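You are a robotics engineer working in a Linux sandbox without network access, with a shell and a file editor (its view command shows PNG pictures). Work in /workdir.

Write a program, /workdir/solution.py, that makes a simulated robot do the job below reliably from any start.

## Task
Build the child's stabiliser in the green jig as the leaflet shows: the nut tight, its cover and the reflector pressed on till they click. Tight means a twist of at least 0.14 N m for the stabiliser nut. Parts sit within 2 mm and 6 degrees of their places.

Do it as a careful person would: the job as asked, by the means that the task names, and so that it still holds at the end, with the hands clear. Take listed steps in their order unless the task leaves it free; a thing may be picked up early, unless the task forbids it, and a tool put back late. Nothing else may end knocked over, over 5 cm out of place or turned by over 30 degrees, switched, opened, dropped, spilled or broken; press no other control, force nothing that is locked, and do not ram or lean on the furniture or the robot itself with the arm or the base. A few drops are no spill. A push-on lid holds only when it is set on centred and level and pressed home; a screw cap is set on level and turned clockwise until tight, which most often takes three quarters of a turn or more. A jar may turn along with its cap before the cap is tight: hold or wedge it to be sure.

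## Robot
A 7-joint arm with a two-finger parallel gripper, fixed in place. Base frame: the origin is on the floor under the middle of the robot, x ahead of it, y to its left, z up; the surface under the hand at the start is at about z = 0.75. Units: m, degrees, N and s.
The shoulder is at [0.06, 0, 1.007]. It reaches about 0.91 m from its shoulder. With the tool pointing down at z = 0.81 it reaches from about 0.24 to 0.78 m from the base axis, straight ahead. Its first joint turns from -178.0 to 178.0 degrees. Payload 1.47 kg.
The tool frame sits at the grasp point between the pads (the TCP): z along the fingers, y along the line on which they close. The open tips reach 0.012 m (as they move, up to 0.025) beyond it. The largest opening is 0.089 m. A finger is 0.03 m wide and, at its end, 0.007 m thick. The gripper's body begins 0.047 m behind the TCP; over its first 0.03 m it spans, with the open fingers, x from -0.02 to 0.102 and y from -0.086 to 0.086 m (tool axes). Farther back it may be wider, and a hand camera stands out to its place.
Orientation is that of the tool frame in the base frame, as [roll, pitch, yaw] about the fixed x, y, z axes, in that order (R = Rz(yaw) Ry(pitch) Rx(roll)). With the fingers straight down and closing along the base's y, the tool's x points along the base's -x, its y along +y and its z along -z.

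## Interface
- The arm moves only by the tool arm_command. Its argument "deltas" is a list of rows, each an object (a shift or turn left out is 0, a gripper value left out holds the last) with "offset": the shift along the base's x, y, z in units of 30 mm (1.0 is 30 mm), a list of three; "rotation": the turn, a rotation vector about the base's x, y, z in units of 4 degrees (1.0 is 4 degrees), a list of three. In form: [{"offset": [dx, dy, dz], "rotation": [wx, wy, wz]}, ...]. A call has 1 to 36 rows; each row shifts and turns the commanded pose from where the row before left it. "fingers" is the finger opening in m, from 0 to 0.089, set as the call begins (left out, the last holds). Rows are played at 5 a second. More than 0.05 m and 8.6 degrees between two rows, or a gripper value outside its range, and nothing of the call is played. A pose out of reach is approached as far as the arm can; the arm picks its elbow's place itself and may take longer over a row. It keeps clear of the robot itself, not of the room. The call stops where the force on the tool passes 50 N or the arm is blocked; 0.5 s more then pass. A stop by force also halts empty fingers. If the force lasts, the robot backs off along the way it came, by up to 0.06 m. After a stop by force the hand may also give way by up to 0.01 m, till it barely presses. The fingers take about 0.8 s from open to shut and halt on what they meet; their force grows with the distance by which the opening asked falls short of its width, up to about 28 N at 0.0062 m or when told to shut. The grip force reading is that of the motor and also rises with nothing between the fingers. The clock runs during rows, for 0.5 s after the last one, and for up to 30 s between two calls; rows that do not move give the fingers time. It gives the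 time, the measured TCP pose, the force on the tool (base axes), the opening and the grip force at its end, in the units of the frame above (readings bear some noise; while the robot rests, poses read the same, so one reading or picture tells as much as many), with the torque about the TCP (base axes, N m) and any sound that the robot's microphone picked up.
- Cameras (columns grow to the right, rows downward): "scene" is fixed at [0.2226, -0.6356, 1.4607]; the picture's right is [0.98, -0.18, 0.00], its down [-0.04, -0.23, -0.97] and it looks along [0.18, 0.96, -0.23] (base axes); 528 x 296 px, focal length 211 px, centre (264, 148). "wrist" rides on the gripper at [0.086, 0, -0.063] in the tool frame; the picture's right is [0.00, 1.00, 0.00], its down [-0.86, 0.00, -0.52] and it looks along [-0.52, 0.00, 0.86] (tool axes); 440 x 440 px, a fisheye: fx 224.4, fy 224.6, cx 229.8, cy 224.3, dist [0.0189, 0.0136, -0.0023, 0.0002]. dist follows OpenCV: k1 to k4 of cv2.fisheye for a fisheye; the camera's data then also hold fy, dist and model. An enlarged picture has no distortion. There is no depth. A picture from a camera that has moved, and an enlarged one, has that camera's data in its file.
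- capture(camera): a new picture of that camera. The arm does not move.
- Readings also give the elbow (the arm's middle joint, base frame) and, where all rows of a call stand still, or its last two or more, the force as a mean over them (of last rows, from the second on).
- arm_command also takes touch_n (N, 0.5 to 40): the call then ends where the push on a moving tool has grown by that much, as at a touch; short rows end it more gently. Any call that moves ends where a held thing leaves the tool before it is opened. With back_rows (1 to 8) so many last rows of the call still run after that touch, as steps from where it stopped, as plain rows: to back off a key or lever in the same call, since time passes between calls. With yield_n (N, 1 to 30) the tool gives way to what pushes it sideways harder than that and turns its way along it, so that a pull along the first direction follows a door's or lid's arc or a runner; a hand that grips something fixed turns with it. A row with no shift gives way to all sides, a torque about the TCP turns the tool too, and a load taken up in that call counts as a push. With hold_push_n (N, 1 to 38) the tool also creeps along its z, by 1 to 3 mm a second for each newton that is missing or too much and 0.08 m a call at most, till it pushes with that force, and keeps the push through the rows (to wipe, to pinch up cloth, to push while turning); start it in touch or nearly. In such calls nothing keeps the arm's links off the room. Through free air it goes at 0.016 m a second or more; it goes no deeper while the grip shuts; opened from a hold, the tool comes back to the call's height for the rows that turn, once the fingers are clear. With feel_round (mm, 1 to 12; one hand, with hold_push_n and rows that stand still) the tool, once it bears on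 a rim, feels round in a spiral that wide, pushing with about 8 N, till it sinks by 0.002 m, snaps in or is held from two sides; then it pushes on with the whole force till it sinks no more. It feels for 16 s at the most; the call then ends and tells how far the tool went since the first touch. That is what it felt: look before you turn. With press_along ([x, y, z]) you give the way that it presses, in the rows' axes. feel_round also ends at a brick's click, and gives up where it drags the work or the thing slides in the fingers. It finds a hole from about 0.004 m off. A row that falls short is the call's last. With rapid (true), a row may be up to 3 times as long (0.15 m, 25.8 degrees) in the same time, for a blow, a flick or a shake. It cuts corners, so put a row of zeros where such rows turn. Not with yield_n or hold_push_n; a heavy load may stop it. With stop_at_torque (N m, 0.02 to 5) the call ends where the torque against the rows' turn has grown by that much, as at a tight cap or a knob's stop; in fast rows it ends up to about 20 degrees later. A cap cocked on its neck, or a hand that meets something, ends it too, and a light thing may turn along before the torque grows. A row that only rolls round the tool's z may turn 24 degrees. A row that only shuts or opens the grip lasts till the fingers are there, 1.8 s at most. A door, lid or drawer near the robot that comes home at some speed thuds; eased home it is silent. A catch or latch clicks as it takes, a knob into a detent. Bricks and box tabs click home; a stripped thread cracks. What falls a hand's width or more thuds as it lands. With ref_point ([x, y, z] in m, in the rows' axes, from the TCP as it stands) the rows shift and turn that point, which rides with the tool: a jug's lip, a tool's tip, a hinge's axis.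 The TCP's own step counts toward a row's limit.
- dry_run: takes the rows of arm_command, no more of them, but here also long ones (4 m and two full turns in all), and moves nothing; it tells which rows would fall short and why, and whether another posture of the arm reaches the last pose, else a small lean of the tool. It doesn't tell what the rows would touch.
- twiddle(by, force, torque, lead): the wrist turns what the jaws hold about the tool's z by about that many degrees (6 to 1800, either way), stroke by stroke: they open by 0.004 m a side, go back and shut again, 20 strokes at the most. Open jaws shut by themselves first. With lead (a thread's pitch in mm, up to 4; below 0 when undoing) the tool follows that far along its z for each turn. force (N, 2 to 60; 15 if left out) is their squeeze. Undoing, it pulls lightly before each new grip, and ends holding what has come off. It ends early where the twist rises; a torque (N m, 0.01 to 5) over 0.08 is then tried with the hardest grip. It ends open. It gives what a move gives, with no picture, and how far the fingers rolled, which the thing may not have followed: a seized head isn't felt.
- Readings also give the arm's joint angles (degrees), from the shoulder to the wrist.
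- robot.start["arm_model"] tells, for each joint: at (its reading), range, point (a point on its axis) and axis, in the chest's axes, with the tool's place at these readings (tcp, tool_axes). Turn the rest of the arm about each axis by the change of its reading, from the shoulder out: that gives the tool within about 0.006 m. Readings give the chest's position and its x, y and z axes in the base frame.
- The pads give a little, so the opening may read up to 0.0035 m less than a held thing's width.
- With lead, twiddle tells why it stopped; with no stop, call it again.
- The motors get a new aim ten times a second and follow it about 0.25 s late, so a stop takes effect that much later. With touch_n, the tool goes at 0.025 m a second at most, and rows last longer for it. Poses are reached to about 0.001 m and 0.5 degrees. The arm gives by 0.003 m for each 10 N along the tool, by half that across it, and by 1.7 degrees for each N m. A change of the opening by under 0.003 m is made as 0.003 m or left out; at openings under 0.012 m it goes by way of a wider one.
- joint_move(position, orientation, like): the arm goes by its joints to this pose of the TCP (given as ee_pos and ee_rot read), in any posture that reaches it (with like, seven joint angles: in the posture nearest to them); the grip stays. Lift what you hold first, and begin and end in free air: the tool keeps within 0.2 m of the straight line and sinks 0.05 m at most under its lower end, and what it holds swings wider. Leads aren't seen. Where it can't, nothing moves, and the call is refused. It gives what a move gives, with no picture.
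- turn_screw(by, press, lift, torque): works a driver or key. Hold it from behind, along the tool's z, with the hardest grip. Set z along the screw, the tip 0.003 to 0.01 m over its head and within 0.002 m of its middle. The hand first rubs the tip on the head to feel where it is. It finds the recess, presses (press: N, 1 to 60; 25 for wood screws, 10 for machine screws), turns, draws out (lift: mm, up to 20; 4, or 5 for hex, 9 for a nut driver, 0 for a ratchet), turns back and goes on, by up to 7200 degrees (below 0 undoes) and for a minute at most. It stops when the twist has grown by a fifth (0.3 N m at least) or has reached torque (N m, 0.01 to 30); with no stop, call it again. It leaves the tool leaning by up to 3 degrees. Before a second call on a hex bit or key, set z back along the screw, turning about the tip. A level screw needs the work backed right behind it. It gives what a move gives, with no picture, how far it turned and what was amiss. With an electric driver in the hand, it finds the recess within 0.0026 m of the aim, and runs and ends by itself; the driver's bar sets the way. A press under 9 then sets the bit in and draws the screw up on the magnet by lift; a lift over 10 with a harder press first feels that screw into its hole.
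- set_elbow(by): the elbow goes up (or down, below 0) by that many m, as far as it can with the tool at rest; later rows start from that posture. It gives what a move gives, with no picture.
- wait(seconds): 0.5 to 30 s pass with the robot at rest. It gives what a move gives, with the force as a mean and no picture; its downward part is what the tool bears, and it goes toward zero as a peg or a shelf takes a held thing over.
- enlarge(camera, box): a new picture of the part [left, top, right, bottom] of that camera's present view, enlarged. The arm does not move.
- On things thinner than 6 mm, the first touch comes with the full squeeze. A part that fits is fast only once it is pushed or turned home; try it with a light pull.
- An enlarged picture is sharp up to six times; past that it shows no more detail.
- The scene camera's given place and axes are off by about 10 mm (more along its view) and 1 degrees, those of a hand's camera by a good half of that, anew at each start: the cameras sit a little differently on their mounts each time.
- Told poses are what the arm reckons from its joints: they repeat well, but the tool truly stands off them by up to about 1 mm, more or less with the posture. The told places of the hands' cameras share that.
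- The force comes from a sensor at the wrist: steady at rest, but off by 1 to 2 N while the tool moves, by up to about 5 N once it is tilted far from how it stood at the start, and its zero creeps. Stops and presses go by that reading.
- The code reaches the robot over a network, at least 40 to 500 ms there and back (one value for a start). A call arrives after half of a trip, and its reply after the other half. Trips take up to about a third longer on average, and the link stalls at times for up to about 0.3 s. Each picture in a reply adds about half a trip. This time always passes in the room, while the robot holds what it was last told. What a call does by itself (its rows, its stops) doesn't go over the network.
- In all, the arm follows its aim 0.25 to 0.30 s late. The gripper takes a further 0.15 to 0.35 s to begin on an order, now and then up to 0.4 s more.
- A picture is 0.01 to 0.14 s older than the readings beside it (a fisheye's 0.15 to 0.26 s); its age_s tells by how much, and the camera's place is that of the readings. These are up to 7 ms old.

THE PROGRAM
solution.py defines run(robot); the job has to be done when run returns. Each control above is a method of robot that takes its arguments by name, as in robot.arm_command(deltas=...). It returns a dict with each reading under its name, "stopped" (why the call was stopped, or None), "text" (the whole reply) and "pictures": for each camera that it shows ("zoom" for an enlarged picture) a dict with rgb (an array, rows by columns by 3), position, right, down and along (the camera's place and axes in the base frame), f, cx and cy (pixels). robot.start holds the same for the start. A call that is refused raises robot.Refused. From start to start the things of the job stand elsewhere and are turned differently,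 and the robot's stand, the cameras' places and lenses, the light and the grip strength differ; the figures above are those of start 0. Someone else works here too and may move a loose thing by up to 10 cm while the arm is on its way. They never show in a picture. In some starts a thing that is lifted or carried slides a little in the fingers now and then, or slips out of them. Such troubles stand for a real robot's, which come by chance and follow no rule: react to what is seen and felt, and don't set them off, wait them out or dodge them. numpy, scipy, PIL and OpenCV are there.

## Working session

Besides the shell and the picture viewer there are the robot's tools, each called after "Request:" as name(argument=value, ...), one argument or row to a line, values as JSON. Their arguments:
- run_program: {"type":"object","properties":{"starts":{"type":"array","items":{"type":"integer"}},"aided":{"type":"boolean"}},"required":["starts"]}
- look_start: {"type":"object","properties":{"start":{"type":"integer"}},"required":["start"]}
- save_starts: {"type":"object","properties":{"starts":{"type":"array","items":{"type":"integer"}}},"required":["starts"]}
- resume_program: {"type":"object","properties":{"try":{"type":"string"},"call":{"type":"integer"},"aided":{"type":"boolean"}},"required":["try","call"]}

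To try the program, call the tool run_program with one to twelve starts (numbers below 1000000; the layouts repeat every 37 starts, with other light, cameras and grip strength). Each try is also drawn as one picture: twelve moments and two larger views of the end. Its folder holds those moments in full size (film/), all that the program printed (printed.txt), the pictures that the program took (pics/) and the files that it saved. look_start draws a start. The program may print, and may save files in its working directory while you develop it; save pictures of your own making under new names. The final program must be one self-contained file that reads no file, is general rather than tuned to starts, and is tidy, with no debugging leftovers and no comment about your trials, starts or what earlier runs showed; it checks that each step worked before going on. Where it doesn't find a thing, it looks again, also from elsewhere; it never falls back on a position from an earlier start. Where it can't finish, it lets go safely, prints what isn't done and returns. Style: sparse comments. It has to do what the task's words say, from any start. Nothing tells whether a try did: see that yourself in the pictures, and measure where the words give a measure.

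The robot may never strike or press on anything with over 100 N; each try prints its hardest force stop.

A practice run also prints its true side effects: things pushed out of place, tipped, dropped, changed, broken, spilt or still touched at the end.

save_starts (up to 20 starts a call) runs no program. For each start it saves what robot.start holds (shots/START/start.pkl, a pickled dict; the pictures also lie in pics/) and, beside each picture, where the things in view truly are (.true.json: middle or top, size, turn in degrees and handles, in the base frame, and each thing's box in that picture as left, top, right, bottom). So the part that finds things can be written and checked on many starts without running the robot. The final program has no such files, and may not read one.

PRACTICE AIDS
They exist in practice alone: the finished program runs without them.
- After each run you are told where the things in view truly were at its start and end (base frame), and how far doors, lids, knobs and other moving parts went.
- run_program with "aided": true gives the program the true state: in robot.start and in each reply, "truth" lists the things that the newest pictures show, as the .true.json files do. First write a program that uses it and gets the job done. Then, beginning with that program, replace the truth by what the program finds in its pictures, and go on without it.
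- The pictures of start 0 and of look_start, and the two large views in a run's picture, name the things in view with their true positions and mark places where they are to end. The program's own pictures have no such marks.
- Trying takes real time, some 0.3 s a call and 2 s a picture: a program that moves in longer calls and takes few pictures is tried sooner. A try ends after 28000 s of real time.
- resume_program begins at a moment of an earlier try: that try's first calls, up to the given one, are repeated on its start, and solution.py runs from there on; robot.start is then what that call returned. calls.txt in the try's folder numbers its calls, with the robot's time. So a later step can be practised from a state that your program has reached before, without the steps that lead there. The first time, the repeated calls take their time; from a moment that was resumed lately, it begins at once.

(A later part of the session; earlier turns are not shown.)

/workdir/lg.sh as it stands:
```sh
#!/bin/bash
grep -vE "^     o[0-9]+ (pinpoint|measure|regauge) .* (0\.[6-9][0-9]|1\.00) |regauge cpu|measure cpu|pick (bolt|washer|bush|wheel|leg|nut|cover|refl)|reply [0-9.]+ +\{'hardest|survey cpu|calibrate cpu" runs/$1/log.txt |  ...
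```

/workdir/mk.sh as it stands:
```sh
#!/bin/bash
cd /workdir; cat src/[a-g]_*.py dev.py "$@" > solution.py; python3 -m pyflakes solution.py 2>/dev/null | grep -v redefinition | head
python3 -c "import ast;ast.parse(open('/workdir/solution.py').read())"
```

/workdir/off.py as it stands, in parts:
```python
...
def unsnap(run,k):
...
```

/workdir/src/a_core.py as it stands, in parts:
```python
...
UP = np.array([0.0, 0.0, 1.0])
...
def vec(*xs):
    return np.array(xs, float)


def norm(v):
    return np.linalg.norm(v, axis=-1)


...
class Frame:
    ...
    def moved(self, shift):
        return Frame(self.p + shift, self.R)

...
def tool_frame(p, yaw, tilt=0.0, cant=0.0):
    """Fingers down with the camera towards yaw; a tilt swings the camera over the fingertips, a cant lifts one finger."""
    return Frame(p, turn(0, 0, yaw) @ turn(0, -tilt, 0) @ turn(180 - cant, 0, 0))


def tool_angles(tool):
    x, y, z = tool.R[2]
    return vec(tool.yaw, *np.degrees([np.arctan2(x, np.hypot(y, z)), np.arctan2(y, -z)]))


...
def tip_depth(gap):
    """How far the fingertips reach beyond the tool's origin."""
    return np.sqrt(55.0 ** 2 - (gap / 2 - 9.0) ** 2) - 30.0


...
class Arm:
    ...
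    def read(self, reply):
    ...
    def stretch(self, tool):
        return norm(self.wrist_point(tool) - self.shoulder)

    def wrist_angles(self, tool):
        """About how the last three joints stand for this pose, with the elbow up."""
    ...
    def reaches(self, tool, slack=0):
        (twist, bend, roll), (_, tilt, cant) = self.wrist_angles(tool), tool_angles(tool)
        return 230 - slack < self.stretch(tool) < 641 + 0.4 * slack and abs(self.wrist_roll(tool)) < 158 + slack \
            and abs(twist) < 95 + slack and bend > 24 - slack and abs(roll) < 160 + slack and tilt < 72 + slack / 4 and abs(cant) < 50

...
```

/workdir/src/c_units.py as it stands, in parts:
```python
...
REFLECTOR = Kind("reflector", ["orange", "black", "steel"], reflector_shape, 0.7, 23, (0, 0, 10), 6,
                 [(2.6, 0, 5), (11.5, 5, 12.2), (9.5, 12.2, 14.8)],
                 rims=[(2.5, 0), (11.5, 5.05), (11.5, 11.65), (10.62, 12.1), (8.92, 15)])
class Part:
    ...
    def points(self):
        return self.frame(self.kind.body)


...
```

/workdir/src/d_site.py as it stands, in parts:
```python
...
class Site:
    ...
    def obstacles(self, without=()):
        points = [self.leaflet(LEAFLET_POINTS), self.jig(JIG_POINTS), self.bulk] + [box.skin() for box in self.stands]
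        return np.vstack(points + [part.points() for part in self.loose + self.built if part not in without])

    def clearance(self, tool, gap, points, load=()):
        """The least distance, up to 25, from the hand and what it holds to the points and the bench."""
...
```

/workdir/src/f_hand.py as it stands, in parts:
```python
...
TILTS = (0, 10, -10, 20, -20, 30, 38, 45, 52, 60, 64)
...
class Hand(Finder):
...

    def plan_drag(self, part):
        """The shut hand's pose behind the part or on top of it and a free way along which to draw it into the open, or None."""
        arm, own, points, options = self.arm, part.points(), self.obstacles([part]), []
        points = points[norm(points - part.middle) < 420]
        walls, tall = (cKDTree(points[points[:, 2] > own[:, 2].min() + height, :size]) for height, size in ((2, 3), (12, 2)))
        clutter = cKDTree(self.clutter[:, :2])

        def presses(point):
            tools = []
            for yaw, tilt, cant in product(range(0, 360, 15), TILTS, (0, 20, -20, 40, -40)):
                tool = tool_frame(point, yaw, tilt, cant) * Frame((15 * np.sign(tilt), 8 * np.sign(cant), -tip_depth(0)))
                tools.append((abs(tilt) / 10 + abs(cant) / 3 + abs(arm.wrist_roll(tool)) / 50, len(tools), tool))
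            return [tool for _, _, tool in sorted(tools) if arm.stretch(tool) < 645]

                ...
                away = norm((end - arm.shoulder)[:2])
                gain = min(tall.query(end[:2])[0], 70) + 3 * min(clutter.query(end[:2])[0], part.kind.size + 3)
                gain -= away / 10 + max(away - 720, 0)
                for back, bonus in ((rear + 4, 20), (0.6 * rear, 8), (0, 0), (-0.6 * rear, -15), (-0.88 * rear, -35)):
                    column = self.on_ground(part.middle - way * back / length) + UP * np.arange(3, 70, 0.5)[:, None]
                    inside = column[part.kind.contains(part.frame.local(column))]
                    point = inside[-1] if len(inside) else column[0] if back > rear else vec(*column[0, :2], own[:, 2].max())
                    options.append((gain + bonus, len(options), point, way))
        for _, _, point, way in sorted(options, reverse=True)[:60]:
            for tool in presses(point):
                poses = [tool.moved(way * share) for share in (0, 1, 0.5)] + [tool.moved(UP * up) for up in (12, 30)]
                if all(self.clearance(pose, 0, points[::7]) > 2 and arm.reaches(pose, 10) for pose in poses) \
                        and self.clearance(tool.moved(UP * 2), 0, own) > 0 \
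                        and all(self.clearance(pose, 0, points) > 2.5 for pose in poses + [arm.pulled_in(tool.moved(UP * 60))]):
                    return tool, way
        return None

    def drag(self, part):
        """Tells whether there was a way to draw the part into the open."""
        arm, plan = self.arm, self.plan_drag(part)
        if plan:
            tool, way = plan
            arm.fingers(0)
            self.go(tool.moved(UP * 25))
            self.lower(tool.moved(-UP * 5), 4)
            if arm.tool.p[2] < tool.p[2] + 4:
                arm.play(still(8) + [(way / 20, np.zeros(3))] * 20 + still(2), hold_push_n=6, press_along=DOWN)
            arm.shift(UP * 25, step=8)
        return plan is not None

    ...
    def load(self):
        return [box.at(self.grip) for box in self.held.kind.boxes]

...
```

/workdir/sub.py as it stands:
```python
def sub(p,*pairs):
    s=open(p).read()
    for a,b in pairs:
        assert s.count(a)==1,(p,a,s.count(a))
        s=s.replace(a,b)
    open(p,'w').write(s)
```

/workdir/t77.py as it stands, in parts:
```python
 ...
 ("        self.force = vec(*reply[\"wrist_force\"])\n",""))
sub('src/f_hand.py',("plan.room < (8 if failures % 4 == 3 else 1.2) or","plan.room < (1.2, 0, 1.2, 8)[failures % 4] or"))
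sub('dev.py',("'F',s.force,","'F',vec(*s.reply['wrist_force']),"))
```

```bash
cd /workdir && ls runs/067_start127 | grep -v -E "^(o|v|l|s)[0-9]+" | head -20; ./lg.sh 067_start127 220 | head -8; for r in runs/*_start16 runs/*_start53 runs/*_start90; do echo $r; grep -m1 -E "^  survey" $r/log.txt | cut -c1-250; done 2>/dev/null | tail -8;  grep -m1 -E "^  survey" runs/067_start127/log.txt
```

```text
calls.txt
end.jpg
film
film.png
log.txt
pics
printed.txt
solution.py
survey0.pkl
 o001 best_of cover 0.88 [36.1 -65.6 0.] lean 0 moved [0.2 -0.1 -0.]
 o002 best_of cover 0.88 [36.1 -65.6 0.1] lean 0 moved [0. -0. -0.1]
STEP bolt t=120.0 s1
 plan_pick cpu 0.1 nut angles [150. 0. 0.] gap 31 room 8.0 pad [0. -0. 21.1]
 plan_pick cpu 0.3 cover angles [80. 0. 0.] gap 40 room 8.0 pad [9. 0. 17.9]
 o003 best_of bolt 0.80 [199.9 -66.7 -0.] lean 0 moved [0.2 -0.1 0.1]
 o004 best_of bolt 0.79 [199.9 -66.7 -0.] lean 0 moved [0.1 -0.1 0.1]
 plan_pick cpu 0.2 bolt angles [67. 0. 0.] gap 24 room 8.0 pad [0. -0. 10.9]
runs/034_start16
  survey cpu 42.9 bolt[200,-66,0] wash[276,-51,20] wash[364,-68,20] wash[321,-60,20] bush[146,-99,0] whee[-288,157,0] leg[199,25,20] nut[-90,-21,0] cove[35,-65,0] refl[320,193,0] clutter 321 bulk 626
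runs/040_start16
  survey cpu 50.5 bolt[199,-66,0] wash[364,-68,20] wash[276,-51,20] wash[321,-60,20] bush[145,-99,0] whee[-288,157,0] leg[202,22,20] nut[-90,-21,0] cove[36,-65,0] refl[319,193,0] clutter 324 bulk 624
runs/042_start16
runs/043_start16
runs/*_start53
runs/*_start90
  survey cpu 39.9 bolt[199,-66,0] wash[276,-52,20] wash[321,-59,20] wash[364,-68,20] bush[145,-99,0] whee[-288,157,0] leg[199,25,20] nut[-92,-23,0] cove[36,-66,0] refl[321,194,0] clutter 245 bulk 669
```

```bash
cd /workdir && for r in 034_start16 040_start16 042_start16 043_start16; do echo "== $r"; grep -E "calibrate" runs/$r/log.txt | cut -c1-150; ./lg.sh $r 150 | sed -n '/STEP reflector/,$p' | grep -E "plan_|drag|TROUBLE|END" | head -12; tail -1 runs/$r/printed.txt; done; grep calibrate runs/067_start127/log.txt; python3 - <<'E'
import pickle,glob
for f in sorted(glob.glob('/workdir/shots/*/start.pkl'),key=lambda f:int(f.split('/')[-2]))[:60]:
    s=pickle.load(open(f,'rb')); print(f.split('/')[-2],s['chest position'],end='; ')
E
```

```text
== 034_start16
  calibrate cpu 4.3 (array([460.3, 487.7, 750.2]), np.float64(-44.9))
Not done: third washer, nut, cover, reflector (the washer is nowhere to be seen)
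== 040_start16
  calibrate cpu 5.5 (array([460.4, 487.6, 750.1]), np.float64(-44.9))
Not done: reflector (reflector: too many attempts)
== 042_start16
lost reflector: too many attempts
== 043_start16
ok
  calibrate cpu 5.4 (array([458.8, 488.8, 749.8]), np.float64(-45.0))
0 [0.0001, 0.0001, 1.007]; 1 [0.0, -0.0001, 1.0069]; 2 [-0.0002, 0.0, 1.0071]; 3 [0.0, -0.0001, 1.0069]; 4 [0.0, -0.0002, 1.007]; 5 [-0.0001, 0.0, 1.007]; 6 [-0.0001, 0.0002, 1.007]; 7 [0.0, -0.0, 1.0073]; 8 [0.0, 0.0002, 1.0071]; 9 [0.0, 0.0001, 1.0071]; 10 [-0.0, -0.0001, 1.0069]; 11 [0.0001, 0.0002, 1.0069]; 12 [0.0001, 0.0001, 1.0071]; 13 [0.0001, 0.0002, 1.007]; 14 [-0.0001, -0.0001, 1.0071]; 15 [-0.0, 0.0001, 1.007]; 16 [-0.0, 0.0001, 1.0069]; 17 [0.0001, -0.0, 1.007]; 18 [0.0001, 0.0, 1.007]; 19 [-0.0001, 0.0, 1.0068]; 129 [0.0, -0.0001, 1.0073]; 
```

Request:
save_starts(
  starts=[16,53,90,127,164,201,238,275,312,349],
)

```text
shots/16: start.pkl, pics/000_scene.true.json, pics/000_wrist.true.json
shots/53: start.pkl, pics/000_scene.true.json, pics/000_wrist.true.json
shots/90: start.pkl, pics/000_scene.true.json, pics/000_wrist.true.json
shots/127: start.pkl, pics/000_scene.true.json, pics/000_wrist.true.json
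shots/164: start.pkl, pics/000_scene.true.json, pics/000_wrist.true.json
shots/201: start.pkl, pics/000_scene.true.json, pics/000_wrist.true.json
shots/238: start.pkl, pics/000_scene.true.json, pics/000_wrist.true.json
shots/275: start.pkl, pics/000_scene.true.json, pics/000_wrist.true.json
shots/312: start.pkl, pics/000_scene.true.json, pics/000_wrist.true.json
shots/349: start.pkl, pics/000_scene.true.json, pics/000_wrist.true.json
```

```bash
cd /workdir && ./lg.sh 043_start16 170 | tail -30; python3 - <<'E'
import json
for k in (16,53,90,127,164,201,238,275,312,349):
    t=json.load(open(f'/workdir/shots/{k}/pics/000_scene.true.json'))
    t=t if isinstance(t,list) else t.get('things',t)
    print(k,[(x['name'][:12],x['centre']) for x in t if 'reflector' in x['name'] or 'leaflet' in x['name'] or 'jig' in x['name']])
E
```

```text
[1169s] seek reflector
 o001 LOCATE reflector guess [-125.7 -16.3 0.] 0.59 [-124.4 -15.7 6.9] true-est [-0.1 0.6 0.] tilt 0 est 11
 o002 best_of reflector 0.62 [-124.3 -16.6 -0.5] lean 11 moved [-0.2 0.2 0.]
 plan_pick cpu 0.2 reflector angles [-155. 0.] gap 37 room 8.0 pad [0. 0. 20.9]
 o003 pinpoint reflector 0.54 [-122.5 -15.3 -0.5] lean 11 moved [-0.1 -0.1 -0.]
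 o004 support reflector 0.55 [-122.4 -15.3 -0.5] lean 11 moved [-0. -0.1 -0.]
[1236s] insert reflector
 push 4 foot [42.5 0.6 57.4] F [0.6 -0.3 1.6] gap 22.9
 reply 1257.2 {'heard': 'snap'} 
 push 30 foot [42.6 0.7 56.4] F [-5.1 -7.5 19.1] gap 22.9
 o008 find_on_axis reflector 0.85 [42.9 -0. 56.4] lean 0 moved [-0.2 -0. 0.5]
[1261s] press_home reflector
END 2 wheel[-1.2, -0.7, 37.9] leg[75.8, -0.1, 77.9] washer[0.2, -0.7, 62.9] cover[-0.5, 0.0, 73.9] reflector[41.9, -0.0, 63.9]
16 []
53 [('round orange', [0.822, 0.398, 0.757])]
90 []
127 []
164 [('round orange', [0.822, 0.398, 0.757]), ('stabiliser l', [0.631, 0.56, 0.883])]
201 [('stabiliser l', [0.631, 0.56, 0.883])]
238 []
275 [('round orange', [0.822, 0.398, 0.757])]
312 []
349 [('stabiliser l', [0.631, 0.56, 0.883])]
```

```bash
cd /workdir && ./lg.sh 043_start16 170 | head -30; ./lg.sh 040_start16 170 | sed -n '/pick refl/,$p' | head -5;  ./lg.sh 040_start16 170 | grep -n -i "reflector" | head -20; ls runs | grep -E "_start(16|53|90)$"; ls runs/043_start16
```

```text
[1169s] seek reflector
 o001 LOCATE reflector guess [-125.7 -16.3 0.] 0.59 [-124.4 -15.7 6.9] true-est [-0.1 0.6 0.] tilt 0 est 11
 o002 best_of reflector 0.62 [-124.3 -16.6 -0.5] lean 11 moved [-0.2 0.2 0.]
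 plan_pick cpu 0.2 reflector angles [-155. 0.] gap 37 room 8.0 pad [0. 0. 20.9]
 o003 pinpoint reflector 0.54 [-122.5 -15.3 -0.5] lean 11 moved [-0.1 -0.1 -0.]
 o004 support reflector 0.55 [-122.4 -15.3 -0.5] lean 11 moved [-0. -0.1 -0.]
[1236s] insert reflector
 push 4 foot [42.5 0.6 57.4] F [0.6 -0.3 1.6] gap 22.9
 reply 1257.2 {'heard': 'snap'} 
 push 30 foot [42.6 0.7 56.4] F [-5.1 -7.5 19.1] gap 22.9
 o008 find_on_axis reflector 0.85 [42.9 -0. 56.4] lean 0 moved [-0.2 -0. 0.5]
[1261s] press_home reflector
END 2 wheel[-1.2, -0.7, 37.9] leg[75.8, -0.1, 77.9] washer[0.2, -0.7, 62.9] cover[-0.5, 0.0, 73.9] reflector[41.9, -0.0, 63.9]
50: plan_pick cpu 0.1 reflector None
51: plan_pick cpu 1.8 reflector None
52:[706s] drag reflector
56: TROUBLE in pick the fingers cannot close on the reflector where it lay s1
57:[728s] seek reflector
59: o082 LOCATE reflector guess [323.6 189.9 0.] 0.52 [321.7 190.5 7.4] true-est [-0.7 0.6 -0.6] tilt 27 est 29
60: plan_pick cpu 0.0 reflector None
61: plan_pick cpu 1.9 reflector None
62:[778s] drag reflector
66: TROUBLE in pick the fingers cannot close on the reflector where it lay s2
67:[802s] seek reflector
69: o084 LOCATE reflector guess [327.4 188.3 0.] 0.60 [325. 188.5 7.] true-est [-0.6 0.4 -0.1] tilt 27 est 26
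70: plan_pick cpu 0.0 reflector None
71: plan_pick cpu 1.8 reflector None
72:[852s] drag reflector
74: TROUBLE in pick the fingers cannot close on the reflector where it lay s3
75:[867s] seek reflector
76: o086 LOCATE reflector guess [326.5 188.5 0.] 0.58 [324.8 188.5 6.8] true-est [-0.5 0.2 0.1] tilt 27 est 26
77: o087 LOCATE reflector guess [277.8 -45.7 0.] 0.27 [279.1 -47.1 10.6] lean 45
78: o088 LOCATE reflector guess [291.6 -68.7 0.] 0.28 [274.9 -46.8 9.6] lean 48
005_start16
010_start16
028_start16
029_start16
034_start16
040_start16
042_start16
043_start16
calls.txt
end.jpg
film
film.png
l001.pkl
log.txt
o001_reflector_locate_58.jpg
o002_reflector_best_of_62.jpg
o003_reflector_pinpoint_54.jpg
o004_reflector_support_55.jpg
o005_reflector_regauge_86.jpg
o006_reflector_regauge_91.jpg
o007_reflector_regauge_92.jpg
o008_reflector_find_on_axis_84.jpg
pics
printed.txt
solution.py
v002.pkl
v003.pkl
v004.pkl
v005.pkl
v006.pkl
v007.pkl
v008.pkl
```

```bash
cd /workdir && ./lg.sh 042_start16 170 | grep -v "LOCATE\| o0" | head -30; ./lg.sh 040_start16 170 | sed -n 50,56p; grep -n "cant\|def grips" src_042/f_hand.py | head -20
```

```text
[730s] seek reflector
 POSTURE False [2. 77. 40. 48. 8. 26. -65.] [66. 36. -91.]
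 plan_pick cpu 0.0 reflector None
 plan_pick cpu 2.0 reflector None
[779s] drag reflector
 plan_drag cpu 2.2 (array([60., 60.]), array([36.8, -25.9, 0.]))
 push 4 tip [325. 204.9 28.6] F [1. 0.7 0.6] gap 0.0
 push feel tip [358.2 181.2 13.] F [-0.3 4.5 6.1] gap 0.0
 TROUBLE in pick the fingers cannot close on the reflector where it lay s1
[808s] seek reflector
 POSTURE False [-2. 79. 49. 53. 13. 20. -77.] [85. 36. -108.]
 plan_pick cpu 0.0 reflector None
 plan_pick cpu 0.1 reflector None
[845s] drag reflector
 plan_drag cpu 1.8 (array([45., 52.]), array([25.8, -36.9, 0.]))
 push 4 tip [336.6 208.4 34.5] F [0.6 0.9 -0.5] gap 0.0
 push feel tip [360.1 173. 11.6] F [0.4 4.3 5.8] gap 0.0
 TROUBLE in pick the fingers cannot close on the reflector where it lay s2
[870s] seek reflector
 POSTURE False [9. 66. 25. 62. 23. 9. -55.] [80. 19. -95.]
 plan_pick cpu 0.2 reflector None
 plan_pick cpu 0.7 reflector angles [45. 56.] gap 27 room 4.9 ROUGH pad [-12. -0. 22.7]
[891s] drag reflector
 plan_drag cpu 2.2 (array([45., 52.]), array([-2.2, -24.9, 0.]))
 push 4 tip [349.8 205.7 26.3] F [1. 0.4 -0.6] gap 0.0
 push feel tip [348. 183.5 24.8] F [3.7 3.2 5.9] gap 0.0
 TROUBLE in pick the fingers cannot close on the reflector where it lay s3
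[912s] seek reflector
 POSTURE False [11. 71. 26. 59. 23. 7. -57.] [86. 18. -100.]
 plan_pick cpu 0.2 reflector angles [60. 52.] gap 37 room 6.4 pad [-12. 0. 22.7]
 plan_pick cpu 0.1 reflector None
 plan_pick cpu 1.8 reflector None
[706s] drag reflector
 plan_drag cpu 1.9 (array([60., 52.]), array([36.8, -25.9, 0.]))
 push 4 tip [324.4 198.4 26.1] F [0.2 -0.2 1.2] gap 0.0
 push 15 tip [359.9 172.1 25.5] F [0.1 0.6 -1.1] gap 0.0
 TROUBLE in pick the fingers cannot close on the reflector where it lay s1
34:    def grips(self, part, rough):
```

```bash
cd /workdir && cat > t78.py <<'E'
from off import *
import inspect,textwrap
src=open('src/f_hand.py').read()
a=src.index('    def plan_drag'); b=src.index('    def drag')
code=textwrap.dedent(src[a:b]).replace('[:60]','').replace('for _, _, point, way in sorted','for g, _, point, way in sorted').replace('return tool, way','print(round(g),s.jig.R.T@way,s.jig.R.T@(point-part.middle),tool_angles(tool)-(s.jig.yaw,0,0),round(arm.stretch(tool))); break')
exec(code)
for k in (10,):
    s=unsnap('067_start127',k); s.arm.offsets=np.zeros(7); s.arm.drift=np.zeros(3)
    part=[p for p in s.loose if p.kind is REFLECTOR][0]
    t=time.time(); plan_drag(s,part); print(time.time()-t)
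    part.frame=part.frame.moved(s.jig.R@vec(-3,5,0)); print('--'); plan_drag(s,part)
E
python3 t78.py
```

```text
-114 [ -3.94 -44.83   0.  ] [-0.61 -6.9   7.1 ] [ -0.03 -10.   -40.  ] 644
-133 [ 43.46 -11.67   0.  ] [ 6.64 -1.78  7.1 ] [ 44.97  38.   -40.  ] 638
-134 [ -2.19 -24.9    0.  ] [-0.61 -6.9   7.1 ] [ -0.03 -10.   -40.  ] 644
-135 [24.15 -6.48  0.  ] [ 6.64 -1.78  7.1 ] [ 44.97  38.   -40.  ] 638
-153 [ 43.46 -11.67   0.  ] [ 9.74 -2.61  4.6 ] [119.97  52.    20.  ] 632
-154 [ -2.19 -24.9    0.  ] [ -0.89 -10.12   4.6 ] [ -0.03 -10.   -40.  ] 641
-155 [24.15 -6.48  0.  ] [ 9.74 -2.61  4.6 ] [119.97  52.    20.  ] 632
25.8895001411438
--
```

```bash
cd /workdir && cat > t78.py <<'E'
from off import *
s=unsnap('067_start127',10); s.arm.offsets=np.zeros(7); s.arm.drift=np.zeros(3)
part=[p for p in s.loose if p.kind is REFLECTOR][0]
pts=s.obstacles([part]); pts=pts[norm(pts-part.middle)<420]; own=part.points(); arm=s.arm
for loc in [(0,0,15),(0,7,15),(0,10,12),(-7,0,15),(-5,5,15),(0,16,6),(-16,0,5)]:
    point=part.frame.p+s.jig.R@vec(*loc); rows=[]
    for yaw,tilt,cant in product(range(-60,150,10),range(-30,65,6),range(-56,57,4)):
        tool = tool_frame(point, s.jig.yaw+yaw, tilt, cant) * Frame((15 * np.sign(tilt), 8 * np.sign(cant), -tip_depth(0)))
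        st=arm.stretch(tool)
        if st<646:
            c=s.clearance(tool,0,pts[::3])
            if c>0:
                c=min(s.clearance(tool.moved(UP*u),0,pts) for u in (0,12,30))
                if c>0: rows.append((yaw,tilt,cant,st,c,s.clearance(tool.moved(UP*2),0,own),arm.reaches(tool,10),*arm.wrist_angles(tool)))
    rows=np.array(rows).reshape(-1,10); print(loc,len(rows))
    print(rows[np.argsort(-np.minimum(rows[:,4],646-rows[:,3]))][:6].round(1))
E
python3 t78.py
```

```text
(0, 0, 15) 77
[[ 10.   -6.  -52.  633.1  10.7   2.2   0.   71.   30.4   4.3]
 [  0.  -18.  -52.  632.1   8.5   2.1   0.   76.4  29.4  14.9]
 [ 20.   18.  -48.  637.2   8.4   2.1   1.   62.9  22.5 -12. ]
 [  0.  -24.  -52.  637.5   7.3   2.    0.   74.8  34.5  21.4]
 [ 20.   18.  -52.  634.5   7.    2.1   0.   77.2  23.4 -26.2]
 [ 10.   -6.  -56.  627.5   6.5   2.2   0.   84.4  29.8  -8.7]]
(0, 7, 15) 48
[[  0.  -18.  -52.  638.5   6.6   2.3   0.   72.   29.9  20.1]
 [ 10.   -6.  -56.  633.8   6.5   2.4   0.   80.5  29.9  -4.1]
 [ 10.   -6.  -52.  639.5   7.9   2.4   0.   66.8  31.2   9.4]
 [  0.  -18.  -56.  631.8   6.3   2.3   0.   87.2  27.9   5.1]
 [  0.  -12.  -56.  627.9   5.6   2.4   0.   91.3  23.6  -3.6]
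 [ 10.  -12.  -56.  640.2   5.2   2.4   0.   75.4  35.    6.2]]
(0, 10, 12) 35
[[   0.   -18.   -56.   635.1    4.8   -0.4    0.    85.4   27.9    7.3]
 [   0.   -24.   -56.   639.6    4.6   -0.3    0.    82.5   32.4   15.2]
 [ 110.    60.     8.   641.8    4.3   -0.2    1.    85.3   28.6 -107.3]
 [  30.    30.   -52.   641.7    4.    -0.4    0.    80.    26.   -42.7]
 [ 120.    60.    16.   641.7    3.9   -0.     1.    87.1   29.8 -113.9]
 [  10.    -6.   -56.   637.1    3.5   -0.4    0.    78.7   30.    -1.9]]
(-7, 0, 15) 58
[[ 10.   -6.  -52.  630.5  10.7   2.2   0.   72.8  29.6   2.7]
 [ 10.    0.  -52.  631.8   9.9   2.2   0.   72.7  25.8  -1.8]
 [ 10.   -6.  -48.  637.3   9.    2.2   1.   59.1  31.9  16.2]
 [ 10.  -12.  -52.  637.8  11.4   2.2   0.   68.7  35.4  11.7]
 [ 10.  -12.  -56.  631.2   7.3   2.2   0.   81.   33.9  -0.4]
 [ 10.    0.  -48.  637.7   7.2   2.2   1.   57.4  27.7  13.3]]
(-5, 5, 15) 48
[[ 10.   -6.  -52.  635.8   8.7   2.3   0.   69.4  30.3   6.6]
 [ 10.  -12.  -56.  636.5   7.3   2.2   0.   78.   34.3   3.2]
 [ 20.   18.  -52.  637.2   6.7   2.5   0.   74.8  23.3 -23.2]
 [ 10.   -6.  -56.  630.2   6.5   2.3   0.   83.1  29.5  -6.8]
 [ 10.    0.  -56.  632.4   5.9   2.2   0.   83.6  26.1 -12. ]
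 [ 10.    0.  -52.  637.1   5.6   2.2   0.   68.6  26.5   2.7]]
(0, 16, 6) 1
[[ 100.    60.     4.   642.6    0.8   -2.4    1.    89.3   22.5 -105.4]]
(-16, 0, 5) 17
[[ 20.   12.  -48.  641.4   2.7  -3.3   1.   58.2  27.4  -2.6]
 [ 10.  -12.  -48.  643.4   5.5   2.6   1.   58.3  37.5  22.2]
 [ 10.  -18.  -52.  643.7   2.1   2.    0.   67.3  40.3  18.6]
 [ 10.   -6.  -48.  635.5   1.5   3.2   1.   61.4  30.5  14. ]
 [ 20.   12.  -52.  637.9   1.4  -3.6   0.   71.6  27.1 -15.9]
 [ 10.  -12.  -52.  635.9   1.4   2.6   0.   71.1  34.2   9.3]]
```

```bash
cd /workdir && python3 - <<'E'
from sub import sub
sub('src/f_hand.py',("product(range(0, 360, 15), TILTS, (0, 20, -20, 40, -40))","product(range(0, 360, 10), TILTS, (0, 20, -20, 36, -36, 49, -49))"))
E
cat > t78.py <<'E'
from off import *
import inspect,textwrap
src=open('src/f_hand.py').read()
a=src.index('    def plan_drag'); b=src.index('    def drag')
code=textwrap.dedent(src[a:b]).replace('for _, _, point, way in sorted','for g, _, point, way in sorted').replace('return tool, way','print(round(g),s.jig.R.T@way,s.jig.R.T@(point-part.middle),tool_angles(tool)-(s.jig.yaw,0,0),round(arm.stretch(tool)),round(time.time()-t)); break')
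exec(code)
for k in (10,):
    s=unsnap('067_start127',k); s.arm.offsets=np.zeros(7); s.arm.drift=np.zeros(3)
    part=[p for p in s.loose if p.kind is REFLECTOR][0]
    t=time.time(); plan_drag(s,part); print(time.time()-t)
    part.frame=part.frame.moved(s.jig.R@vec(-3,5,0)); print('--'); t=time.time(); plan_drag(s,part)
E
python3 t78.py
```

```text
-80 [ 25.79 -36.87   0.  ] [-3.94  5.63  7.1 ] [ 24.97  20.   -49.  ] 644 1
-88 [ 25.79 -36.87   0.  ] [0.  0.  7.1] [ 24.97  20.   -49.  ] 640 2
-92 [ 36.85 -25.83   0.  ] [-5.64  3.96  7.1 ] [ 24.97  20.   -49.  ] 641 4
-100 [ 36.85 -25.83   0.  ] [0.  0.  7.1] [ 24.97  20.   -49.  ] 640 6
-103 [ 25.79 -36.87   0.  ] [ 3.94 -5.63  7.1 ] [ 24.97  20.   -49.  ] 636 7
-104 [ 14.33 -20.49   0.  ] [-3.94  5.63  7.1 ] [  4.97 -10.   -49.  ] 640 7
-106 [  6.46 -24.15   0.  ] [-1.78  6.65  7.1 ] [  4.97 -10.   -49.  ] 642 8
-107 [ 20.47 -14.35   0.  ] [-5.64  3.96  7.1 ] [ 24.97  20.   -49.  ] 641 9
-111 [ -2.19 -24.9    0.  ] [0.61 6.9  7.1 ] [  4.97 -10.   -49.  ] 643 10
-112 [ 14.33 -20.49   0.  ] [0.  0.  7.1] [ 24.97  20.   -49.  ] 640 11
-112 [24.15 -6.48  0.  ] [-6.64  1.78  7.1 ] [ 24.97  20.   -49.  ] 639 11
-114 [  6.46 -24.15   0.  ] [0.  0.  7.1] [  4.97   0.   -49.  ] 633 12
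-115 [ 20.47 -14.35   0.  ] [0.  0.  7.1] [ 24.97  20.   -49.  ] 640 13
-115 [ 36.85 -25.83   0.  ] [ 5.64 -3.96  7.1 ] [ 24.97  20.   -49.  ] 638 13
-119 [-10.58 -22.65   0.  ] [2.93 6.27 7.1 ] [  4.97 -10.   -49.  ] 643 14
-119 [ -2.19 -24.9    0.  ] [0.  0.  7.1] [  4.97   0.   -49.  ] 633 14
-120 [24.15 -6.48  0.  ] [0.  0.  7.1] [ 24.97  20.   -49.  ] 640 15
-127 [-10.58 -22.65   0.  ] [0.  0.  7.1] [  4.97   0.   -49.  ] 633 17
-127 [ 14.33 -20.49   0.  ] [ 3.94 -5.63  7.1 ] [ 54.97  38.   -36.  ] 645 17
-129 [  6.46 -24.15   0.  ] [ 1.78 -6.65  7.1 ] [  4.97   0.   -49.  ] 628 19
-130 [ 20.47 -14.35   0.  ] [ 5.64 -3.96  7.1 ] [124.97  52.    20.  ] 635 20
20.724128484725952
--
-95 [ 25.79 -36.87   0.  ] [0.  0.  7.1] [ 24.97  20.   -49.  ] 643 2
-97 [ 36.85 -25.83   0.  ] [-5.64  3.96  7.1 ] [ 24.97  20.   -49.  ] 645 3
-105 [ 36.85 -25.83   0.  ] [0.  0.  7.1] [ 24.97  20.   -49.  ] 643 5
-110 [ 25.79 -36.87   0.  ] [ 3.94 -5.63  7.1 ] [ 24.97  20.   -49.  ] 640 6
-114 [ 20.47 -14.35   0.  ] [-5.64  3.96  7.1 ] [ 24.97  20.   -49.  ] 645 8
-119 [ 14.33 -20.49   0.  ] [0.  0.  7.1] [  4.97 -10.   -49.  ] 640 10
-120 [ 36.85 -25.83   0.  ] [ 5.64 -3.96  7.1 ] [ 24.97  20.   -49.  ] 642 11
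-121 [  6.46 -24.15   0.  ] [0.  0.  7.1] [  4.97 -10.   -49.  ] 640 11
-122 [ 20.47 -14.35   0.  ] [0.  0.  7.1] [ 24.97  20.   -49.  ] 643 12
-126 [ -2.19 -24.9    0.  ] [0.  0.  7.1] [  4.97 -10.   -49.  ] 640 12
-134 [ 14.33 -20.49   0.  ] [ 3.94 -5.63  7.1 ] [ 24.97  20.   -49.  ] 640 16
-136 [  6.46 -24.15   0.  ] [ 1.78 -6.65  7.1 ] [  4.97   0.   -49.  ] 631 17
-137 [ 43.46 -11.67   0.  ] [ 6.64 -1.78  7.1 ] [ 24.97  30.   -49.  ] 631 18
```

```bash
cd /workdir && ./mk.sh
```

```text
(no output)
```

Request:
run_program(
  starts=[127,129,164,133,134,135,136,137],
)

```text
start 127: the program ran to its end; ended at 1224 s after 453 calls; force stops 0; side effects: none; picture: runs/072_start127/film.png
truly, at the start (base frame, m): stabiliser axle bolt middle [0.554, 0.299, 0.782], turned -103.0 degrees; stabiliser washer middle [0.619, 0.256, 0.771], turned -55.0 degrees; brass wheel bush middle [0.492, 0.314, 0.767], turned -13.0 degrees; pink stabiliser wheel middle [0.367, 0.803, 0.766], turned -9.0 degrees; stabiliser washer middle [0.644, 0.219, 0.771], turned -55.0 degrees; white stabiliser leg middle [0.669, 0.306, 0.79], turned -48.0 degrees; stabiliser washer middle [0.67, 0.182, 0.771], turned -55.0 degrees; stabiliser nut middle [0.38, 0.536, 0.754], turned 172.0 degrees; black nut cover middle [0.439, 0.416, 0.759], turned -142.0 degrees; washer peg board middle [0.644, 0.219, 0.762], turned -55.0 degrees
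truly, at the end (base frame, m): pink stabiliser wheel middle [0.459, 0.488, 0.788], turned 3.0 degrees; stabiliser washer middle [0.46, 0.488, 0.807], turned -12.0 degrees; white stabiliser leg middle [0.514, 0.434, 0.828], turned -45.0 degrees; stabiliser washer middle [0.46, 0.488, 0.813], turned -4.0 degrees; black nut cover middle [0.46, 0.488, 0.824], turned -76.0 degrees; round orange reflector middle [0.49, 0.458, 0.814], turned -136.0 degrees; leg rest middle [0.665, 0.31, 0.778], turned -48.0 degrees; washer peg board middle [0.644, 0.219, 0.762], turned -55.0 degrees; stabiliser leaflet middle [0.631, 0.56, 0.883], turned -44.0 degrees; reflector rest middle [0.778, 0.325, 0.756], turned -45.0 degrees
reflector: the fingers cannot close on the reflector where it lay
reflector: the fingers cannot close on the reflector where it lay
reflector: the fingers cannot close on the reflector where it lay
reflector: the fingers cannot close on the reflector where it lay
The stabiliser is built.

start 129: the program ran to its end; ended at 1021 s after 391 calls; force stops 0; side effects: none; picture: runs/072_start129/film.png
truly, at the start (base frame, m): stabiliser axle bolt middle [0.433, 0.2, 0.782], turned -127.0 degrees; stabiliser washer middle [0.556, 0.088, 0.771], turned -38.0 degrees; brass wheel bush middle [0.381, 0.387, 0.767], turned 134.0 degrees; pink stabiliser wheel middle [0.344, 0.598, 0.766], turned -97.0 degrees; stabiliser washer middle [0.591, 0.06, 0.771], turned -38.0 degrees; white stabiliser leg middle [0.663, 0.108, 0.79], turned -36.0 degrees; stabiliser washer middle [0.627, 0.032, 0.771], turned -38.0 degrees; stabiliser nut middle [0.335, 0.32, 0.754], turned -152.0 degrees; black nut cover middle [0.531, 0.271, 0.759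], turned -62.0 degrees; round orange reflector middle [0.561, 0.203, 0.758], turned -156.0 degrees; washer peg board middle [0.591, 0.06, 0.762], turned -38.0 degrees
truly, at the end (base frame, m): pink stabiliser wheel middle [0.424, 0.312, 0.788], turned -85.0 degrees; stabiliser washer middle [0.424, 0.311, 0.807], turned 102.0 degrees; white stabiliser leg middle [0.479, 0.257, 0.828], turned -45.0 degrees; stabiliser washer middle [0.425, 0.311, 0.813], turned -42.0 degrees; black nut cover middle [0.424, 0.311, 0.824], turned -110.0 degrees; round orange reflector middle [0.455, 0.281, 0.814], turned 20.0 degrees; stabiliser leaflet middle [0.592, 0.394, 0.883], turned -45.0 degrees; washer peg board middle [0.591, 0.06, 0.762], turned -38.0 degrees; leg rest middle [0.658, 0.111, 0.778], turned -36.0 degrees; reflector rest middle [0.742, 0.148, 0.756], turned -45.0 degrees; hand brush middle [0.849, 0.071, 0.789], turned 50.0 degrees
cover: the cover is no longer where it was
reflector: the reflector is not where it seemed to be
The stabiliser is built.

start 164: the program ran to its end; ended at 2066 s after 712 calls; force stops 0; side effects: none; picture: runs/072_start164/film.png
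truly, at the start (base frame, m): stabiliser axle bolt middle [0.554, 0.299, 0.782], turned -103.0 degrees; stabiliser washer middle [0.619, 0.256, 0.771], turned -55.0 degrees; brass wheel bush middle [0.492, 0.314, 0.767], turned -13.0 degrees; pink stabiliser wheel middle [0.367, 0.803, 0.766], turned -9.0 degrees; stabiliser washer middle [0.644, 0.219, 0.771], turned -55.0 degrees; white stabiliser leg middle [0.669, 0.306, 0.79], turned -48.0 degrees; stabiliser washer middle [0.67, 0.182, 0.771], turned -55.0 degrees; stabiliser nut middle [0.38, 0.536, 0.754], turned 172.0 degrees; black nut cover middle [0.439, 0.416, 0.759], turned -142.0 degrees; round orange reflector middle [0.822, 0.398, 0.757], turned 150.0 degrees; washer peg board middle [0.644, 0.219, 0.762], turned -55.0 degrees; leg rest middle [0.665, 0.311, 0.778], turned -48.0 degrees; stabiliser leaflet middle [0.631, 0.56, 0.883], turned -44.0 degrees
truly, at the end (base frame, m): pink stabiliser wheel middle [0.46, 0.489, 0.788], turned 3.0 degrees; stabiliser washer middle [0.46, 0.488, 0.807], turned -13.0 degrees; white stabiliser leg middle [0.514, 0.434, 0.828], turned -45.0 degrees; stabiliser washer middle [0.46, 0.487, 0.813], turned -5.0 degrees; black nut cover middle [0.46, 0.488, 0.824], turned -76.0 degrees; round orange reflector middle [0.49, 0.458, 0.814], turned -11.0 degrees; stabiliser leaflet middle [0.631, 0.56, 0.883], turned -44.0 degrees; leg rest middle [0.665, 0.311, 0.778], turned -48.0 degrees; washer peg board middle [0.644, 0.219, 0.762], turned -55.0 degrees; reflector rest middle [0.778, 0.325, 0.756], turned -45.0 degrees
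bolt: the move ended early
bolt: the move ended early
bolt: the move ended early
bolt: the fingers cannot close on the bolt where it lay
reflector: the fingers cannot close on the reflector where it lay
reflector: the fingers cannot close on the reflector where it lay
reflector: the reflector is not where it seemed to be
The stabiliser is built.

start 133: the program ran to its end; ended at 1702 s after 696 calls; force stops 0; side effects: none; picture: runs/072_start133/film.png
truly, at the start (base frame, m): stabiliser axle bolt middle [0.442, 0.386, 0.782], turned -65.0 degrees; stabiliser washer middle [0.663, 0.186, 0.771], turned -41.0 degrees; brass wheel bush middle [0.348, 0.528, 0.767], turned -109.0 degrees; pink stabiliser wheel middle [0.41, 0.655, 0.766], turned -70.0 degrees; stabiliser washer middle [0.697, 0.157, 0.771], turned -41.0 degrees; white stabiliser leg middle [0.753, 0.228, 0.79], turned -39.0 degrees; stabiliser washer middle [0.731, 0.128, 0.771], turned -41.0 degrees; stabiliser nut middle [0.583, 0.434, 0.754], turned -167.0 degrees; black nut cover middle [0.53, 0.301, 0.759], turned -46.0 degrees; round orange reflector middle [0.858, 0.308, 0.757], turned 30.0 degrees
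truly, at the end (base frame, m): pink stabiliser wheel middle [0.531, 0.417, 0.788], turned -28.0 degrees; stabiliser washer middle [0.531, 0.417, 0.807], turned -12.0 degrees; white stabiliser leg middle [0.584, 0.363, 0.828], turned -45.0 degrees; stabiliser washer middle [0.531, 0.417, 0.813], turned 27.0 degrees; black nut cover middle [0.53, 0.417, 0.824], turned 0.0 degrees; washer peg board middle [0.698, 0.157, 0.762], turned -41.0 degrees; stabiliser leaflet middle [0.698, 0.5, 0.883], turned -45.0 degrees; leg rest middle [0.744, 0.229, 0.778], turned -39.0 degrees; reflector rest middle [0.849, 0.254, 0.756], turned -45.0 degrees
bolt: the bolt is not seen on its seat
reflector: the fingers cannot close on the reflector where it lay
reflector: the fingers cannot close on the reflector where it lay
reflector: the reflector is not where it seemed to be
reflector: the reflector is not where it seemed to be
reflector: the reflector is not where it seemed to be
Not done: reflector (the reflector is nowhere to be seen)

start 134: the program ran to its end; ended at 1729 s after 650 calls; force stops 0; side effects: none; picture: runs/072_start134/film.png
truly, at the start (base frame, m): stabiliser axle bolt middle [0.311, 0.421, 0.782], turned -87.0 degrees; brass wheel bush middle [0.248, 0.416, 0.767], turned -21.0 degrees; pink stabiliser wheel middle [0.222, 0.675, 0.766], turned 118.0 degrees; white stabiliser leg middle [0.595, 0.19, 0.79], turned -46.0 degrees; stabiliser nut middle [0.312, 0.361, 0.754], turned -80.0 degrees; black nut cover middle [0.06, 0.608, 0.759], turned 30.0 degrees; round orange reflector middle [0.513, 0.312, 0.757], turned 76.0 degrees
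truly, at the end (base frame, m): pink stabiliser wheel middle [0.354, 0.383, 0.788], turned 110.0 degrees; stabiliser washer middle [0.353, 0.382, 0.807], turned -14.0 degrees; white stabiliser leg middle [0.408, 0.328, 0.828], turned -45.0 degrees; stabiliser washer middle [0.354, 0.382, 0.813], turned 27.0 degrees; black nut cover middle [0.354, 0.382, 0.824], turned 17.0 degrees; round orange reflector middle [0.384, 0.352, 0.814], turned 101.0 degrees; stabiliser leaflet middle [0.521, 0.464, 0.883], turned -45.0 degrees; washer peg board middle [0.491, 0.147, 0.762], turned -40.0 degrees; leg rest middle [0.591, 0.194, 0.778], turned -46.0 degrees; reflector rest middle [0.672, 0.219, 0.756], turned -45.0 degrees; hand brush middle [0.779, 0.141, 0.789], turned 51.0 degrees
bolt: the nut is no longer where it was
reflector: the fingers met something beside the reflector
reflector: the fingers met something beside the reflector
reflector: the reflector does not stay upright
reflector: the reflector does not stay upright
The stabiliser is built.

start 135: the program ran to its end; ended at 997 s after 350 calls; force stops 0; side effects: none; picture: runs/072_start135/film.png
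truly, at the start (base frame, m): stabiliser axle bolt middle [0.452, 0.298, 0.782], turned 172.0 degrees; stabiliser washer middle [0.542, 0.183, 0.771], turned -40.0 degrees; brass wheel bush middle [0.346, 0.404, 0.767], turned -93.0 degrees; pink stabiliser wheel middle [0.21, 0.632, 0.766], turned 34.0 degrees; stabiliser washer middle [0.577, 0.154, 0.771], turned -40.0 degrees; white stabiliser leg middle [0.613, 0.216, 0.79], turned -48.0 degrees; stabiliser washer middle [0.611, 0.125, 0.771], turned -40.0 degrees; stabiliser nut middle [0.262, 0.473, 0.754], turned 46.0 degrees; black nut cover middle [0.29, 0.525, 0.759], turned -132.0 degrees; washer peg board middle [0.577, 0.154, 0.762], turned -40.0 degrees
truly, at the end (base frame, m): pink stabiliser wheel middle [0.388, 0.418, 0.788], turned 23.0 degrees; stabiliser washer middle [0.389, 0.418, 0.807], turned 99.0 degrees; white stabiliser leg middle [0.443, 0.363, 0.828], turned -45.0 degrees; stabiliser washer middle [0.389, 0.417, 0.813], turned 27.0 degrees; black nut cover middle [0.389, 0.417, 0.824], turned -122.0 degrees; round orange reflector middle [0.419, 0.387, 0.814], turned -136.0 degrees; stabiliser leaflet middle [0.53, 0.508, 0.883], turned -45.0 degrees; washer peg board middle [0.577, 0.154, 0.762], turned -40.0 degrees; leg rest middle [0.609, 0.22, 0.778], turned -48.0 degrees; reflector rest middle [0.739, 0.261, 0.756], turned -47.0 degrees
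reflector: the reflector is not where it seemed to be
The stabiliser is built.

start 136: the program ran to its end; ended at 848 s after 362 calls; force stops 0; side effects: none; picture: runs/072_start136/film.png
truly, at the start (base frame, m): stabiliser axle bolt middle [0.768, -0.134, 0.782], turned 59.0 degrees; stabiliser washer middle [0.643, -0.308, 0.771], turned -86.0 degrees; brass wheel bush middle [0.652, 0.1, 0.767], turned -41.0 degrees; pink stabiliser wheel middle [0.781, 0.321, 0.766], turned -158.0 degrees; stabiliser washer middle [0.646, -0.353, 0.771], turned -86.0 degrees; white stabiliser leg middle [0.752, -0.338, 0.79], turned -94.0 degrees; stabiliser washer middle [0.649, -0.398, 0.771], turned -86.0 degrees; stabiliser nut middle [0.671, -0.109, 0.754], turned 7.0 degrees; black nut cover middle [0.745, 0.116, 0.759], turned 169.0 degrees; round orange reflector middle [0.745, -0.069, 0.765], turned 52.0 degrees; washer peg board middle [0.646, -0.353, 0.762], turned -86.0 degrees
truly, at the end (base frame, m): pink stabiliser wheel middle [0.719, -0.03, 0.788], turned -111.0 degrees; stabiliser washer middle [0.72, -0.03, 0.807], turned -59.0 degrees; white stabiliser leg middle [0.72, -0.106, 0.828], turned -90.0 degrees; stabiliser washer middle [0.72, -0.03, 0.813], turned -23.0 degrees; black nut cover middle [0.72, -0.03, 0.824], turned -169.0 degrees; round orange reflector middle [0.72, -0.072, 0.814], turned 47.0 degrees; stabiliser leaflet middle [0.897, -0.09, 0.883], turned -90.0 degrees; leg rest middle [0.752, -0.332, 0.778], turned -94.0 degrees; washer peg board middle [0.646, -0.353, 0.762], turned -86.0 degrees; reflector rest middle [0.83, -0.37, 0.756], turned -90.0 degrees; hand brush middle [0.85, -0.5,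 0.789], turned 5.0 degrees
The stabiliser is built.

start 137: the program ran to its end; ended at 857 s after 343 calls; force stops 0; side effects: none; picture: runs/072_start137/film.png
truly, at the start (base frame, m): stabiliser axle bolt middle [0.416, 0.289, 0.782], turned -111.0 degrees; stabiliser washer middle [0.581, 0.177, 0.771], turned -55.0 degrees; brass wheel bush middle [0.503, 0.367, 0.767], turned -71.0 degrees; pink stabiliser wheel middle [0.236, 0.626, 0.766], turned 40.0 degrees; stabiliser washer middle [0.607, 0.14, 0.771], turned -55.0 degrees; white stabiliser leg middle [0.643, 0.205, 0.79], turned -45.0 degrees; stabiliser washer middle [0.633, 0.103, 0.771], turned -55.0 degrees; black nut cover middle [0.264, 0.521, 0.759], turned 51.0 degrees; round orange reflector middle [0.468, 0.217, 0.757], turned 2.0 degrees; washer peg board middle [0.607, 0.14, 0.762], turned -55.0 degrees; leg rest middle [0.639, 0.209, 0.778], turned -45.0 degrees; reflector rest middle [0.743, 0.219, 0.756], turned -45.0 degrees
truly, at the end (base frame, m): pink stabiliser wheel middle [0.424, 0.382, 0.788], turned 43.0 degrees; stabiliser washer middle [0.424, 0.382, 0.807], turned -14.0 degrees; white stabiliser leg middle [0.479, 0.328, 0.828], turned -45.0 degrees; stabiliser washer middle [0.425, 0.382, 0.813], turned 9.0 degrees; black nut cover middle [0.424, 0.382, 0.824], turned 59.0 degrees; round orange reflector middle [0.454, 0.352, 0.814], turned 126.0 degrees; washer peg board middle [0.607, 0.14, 0.762], turned -55.0 degrees; stabiliser leaflet middle [0.592, 0.464, 0.883], turned -45.0 degrees; leg rest middle [0.639, 0.209, 0.778], turned -45.0 degrees; reflector rest middle [0.743, 0.219, 0.756], turned -45.0 degrees
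The stabiliser is built.
```

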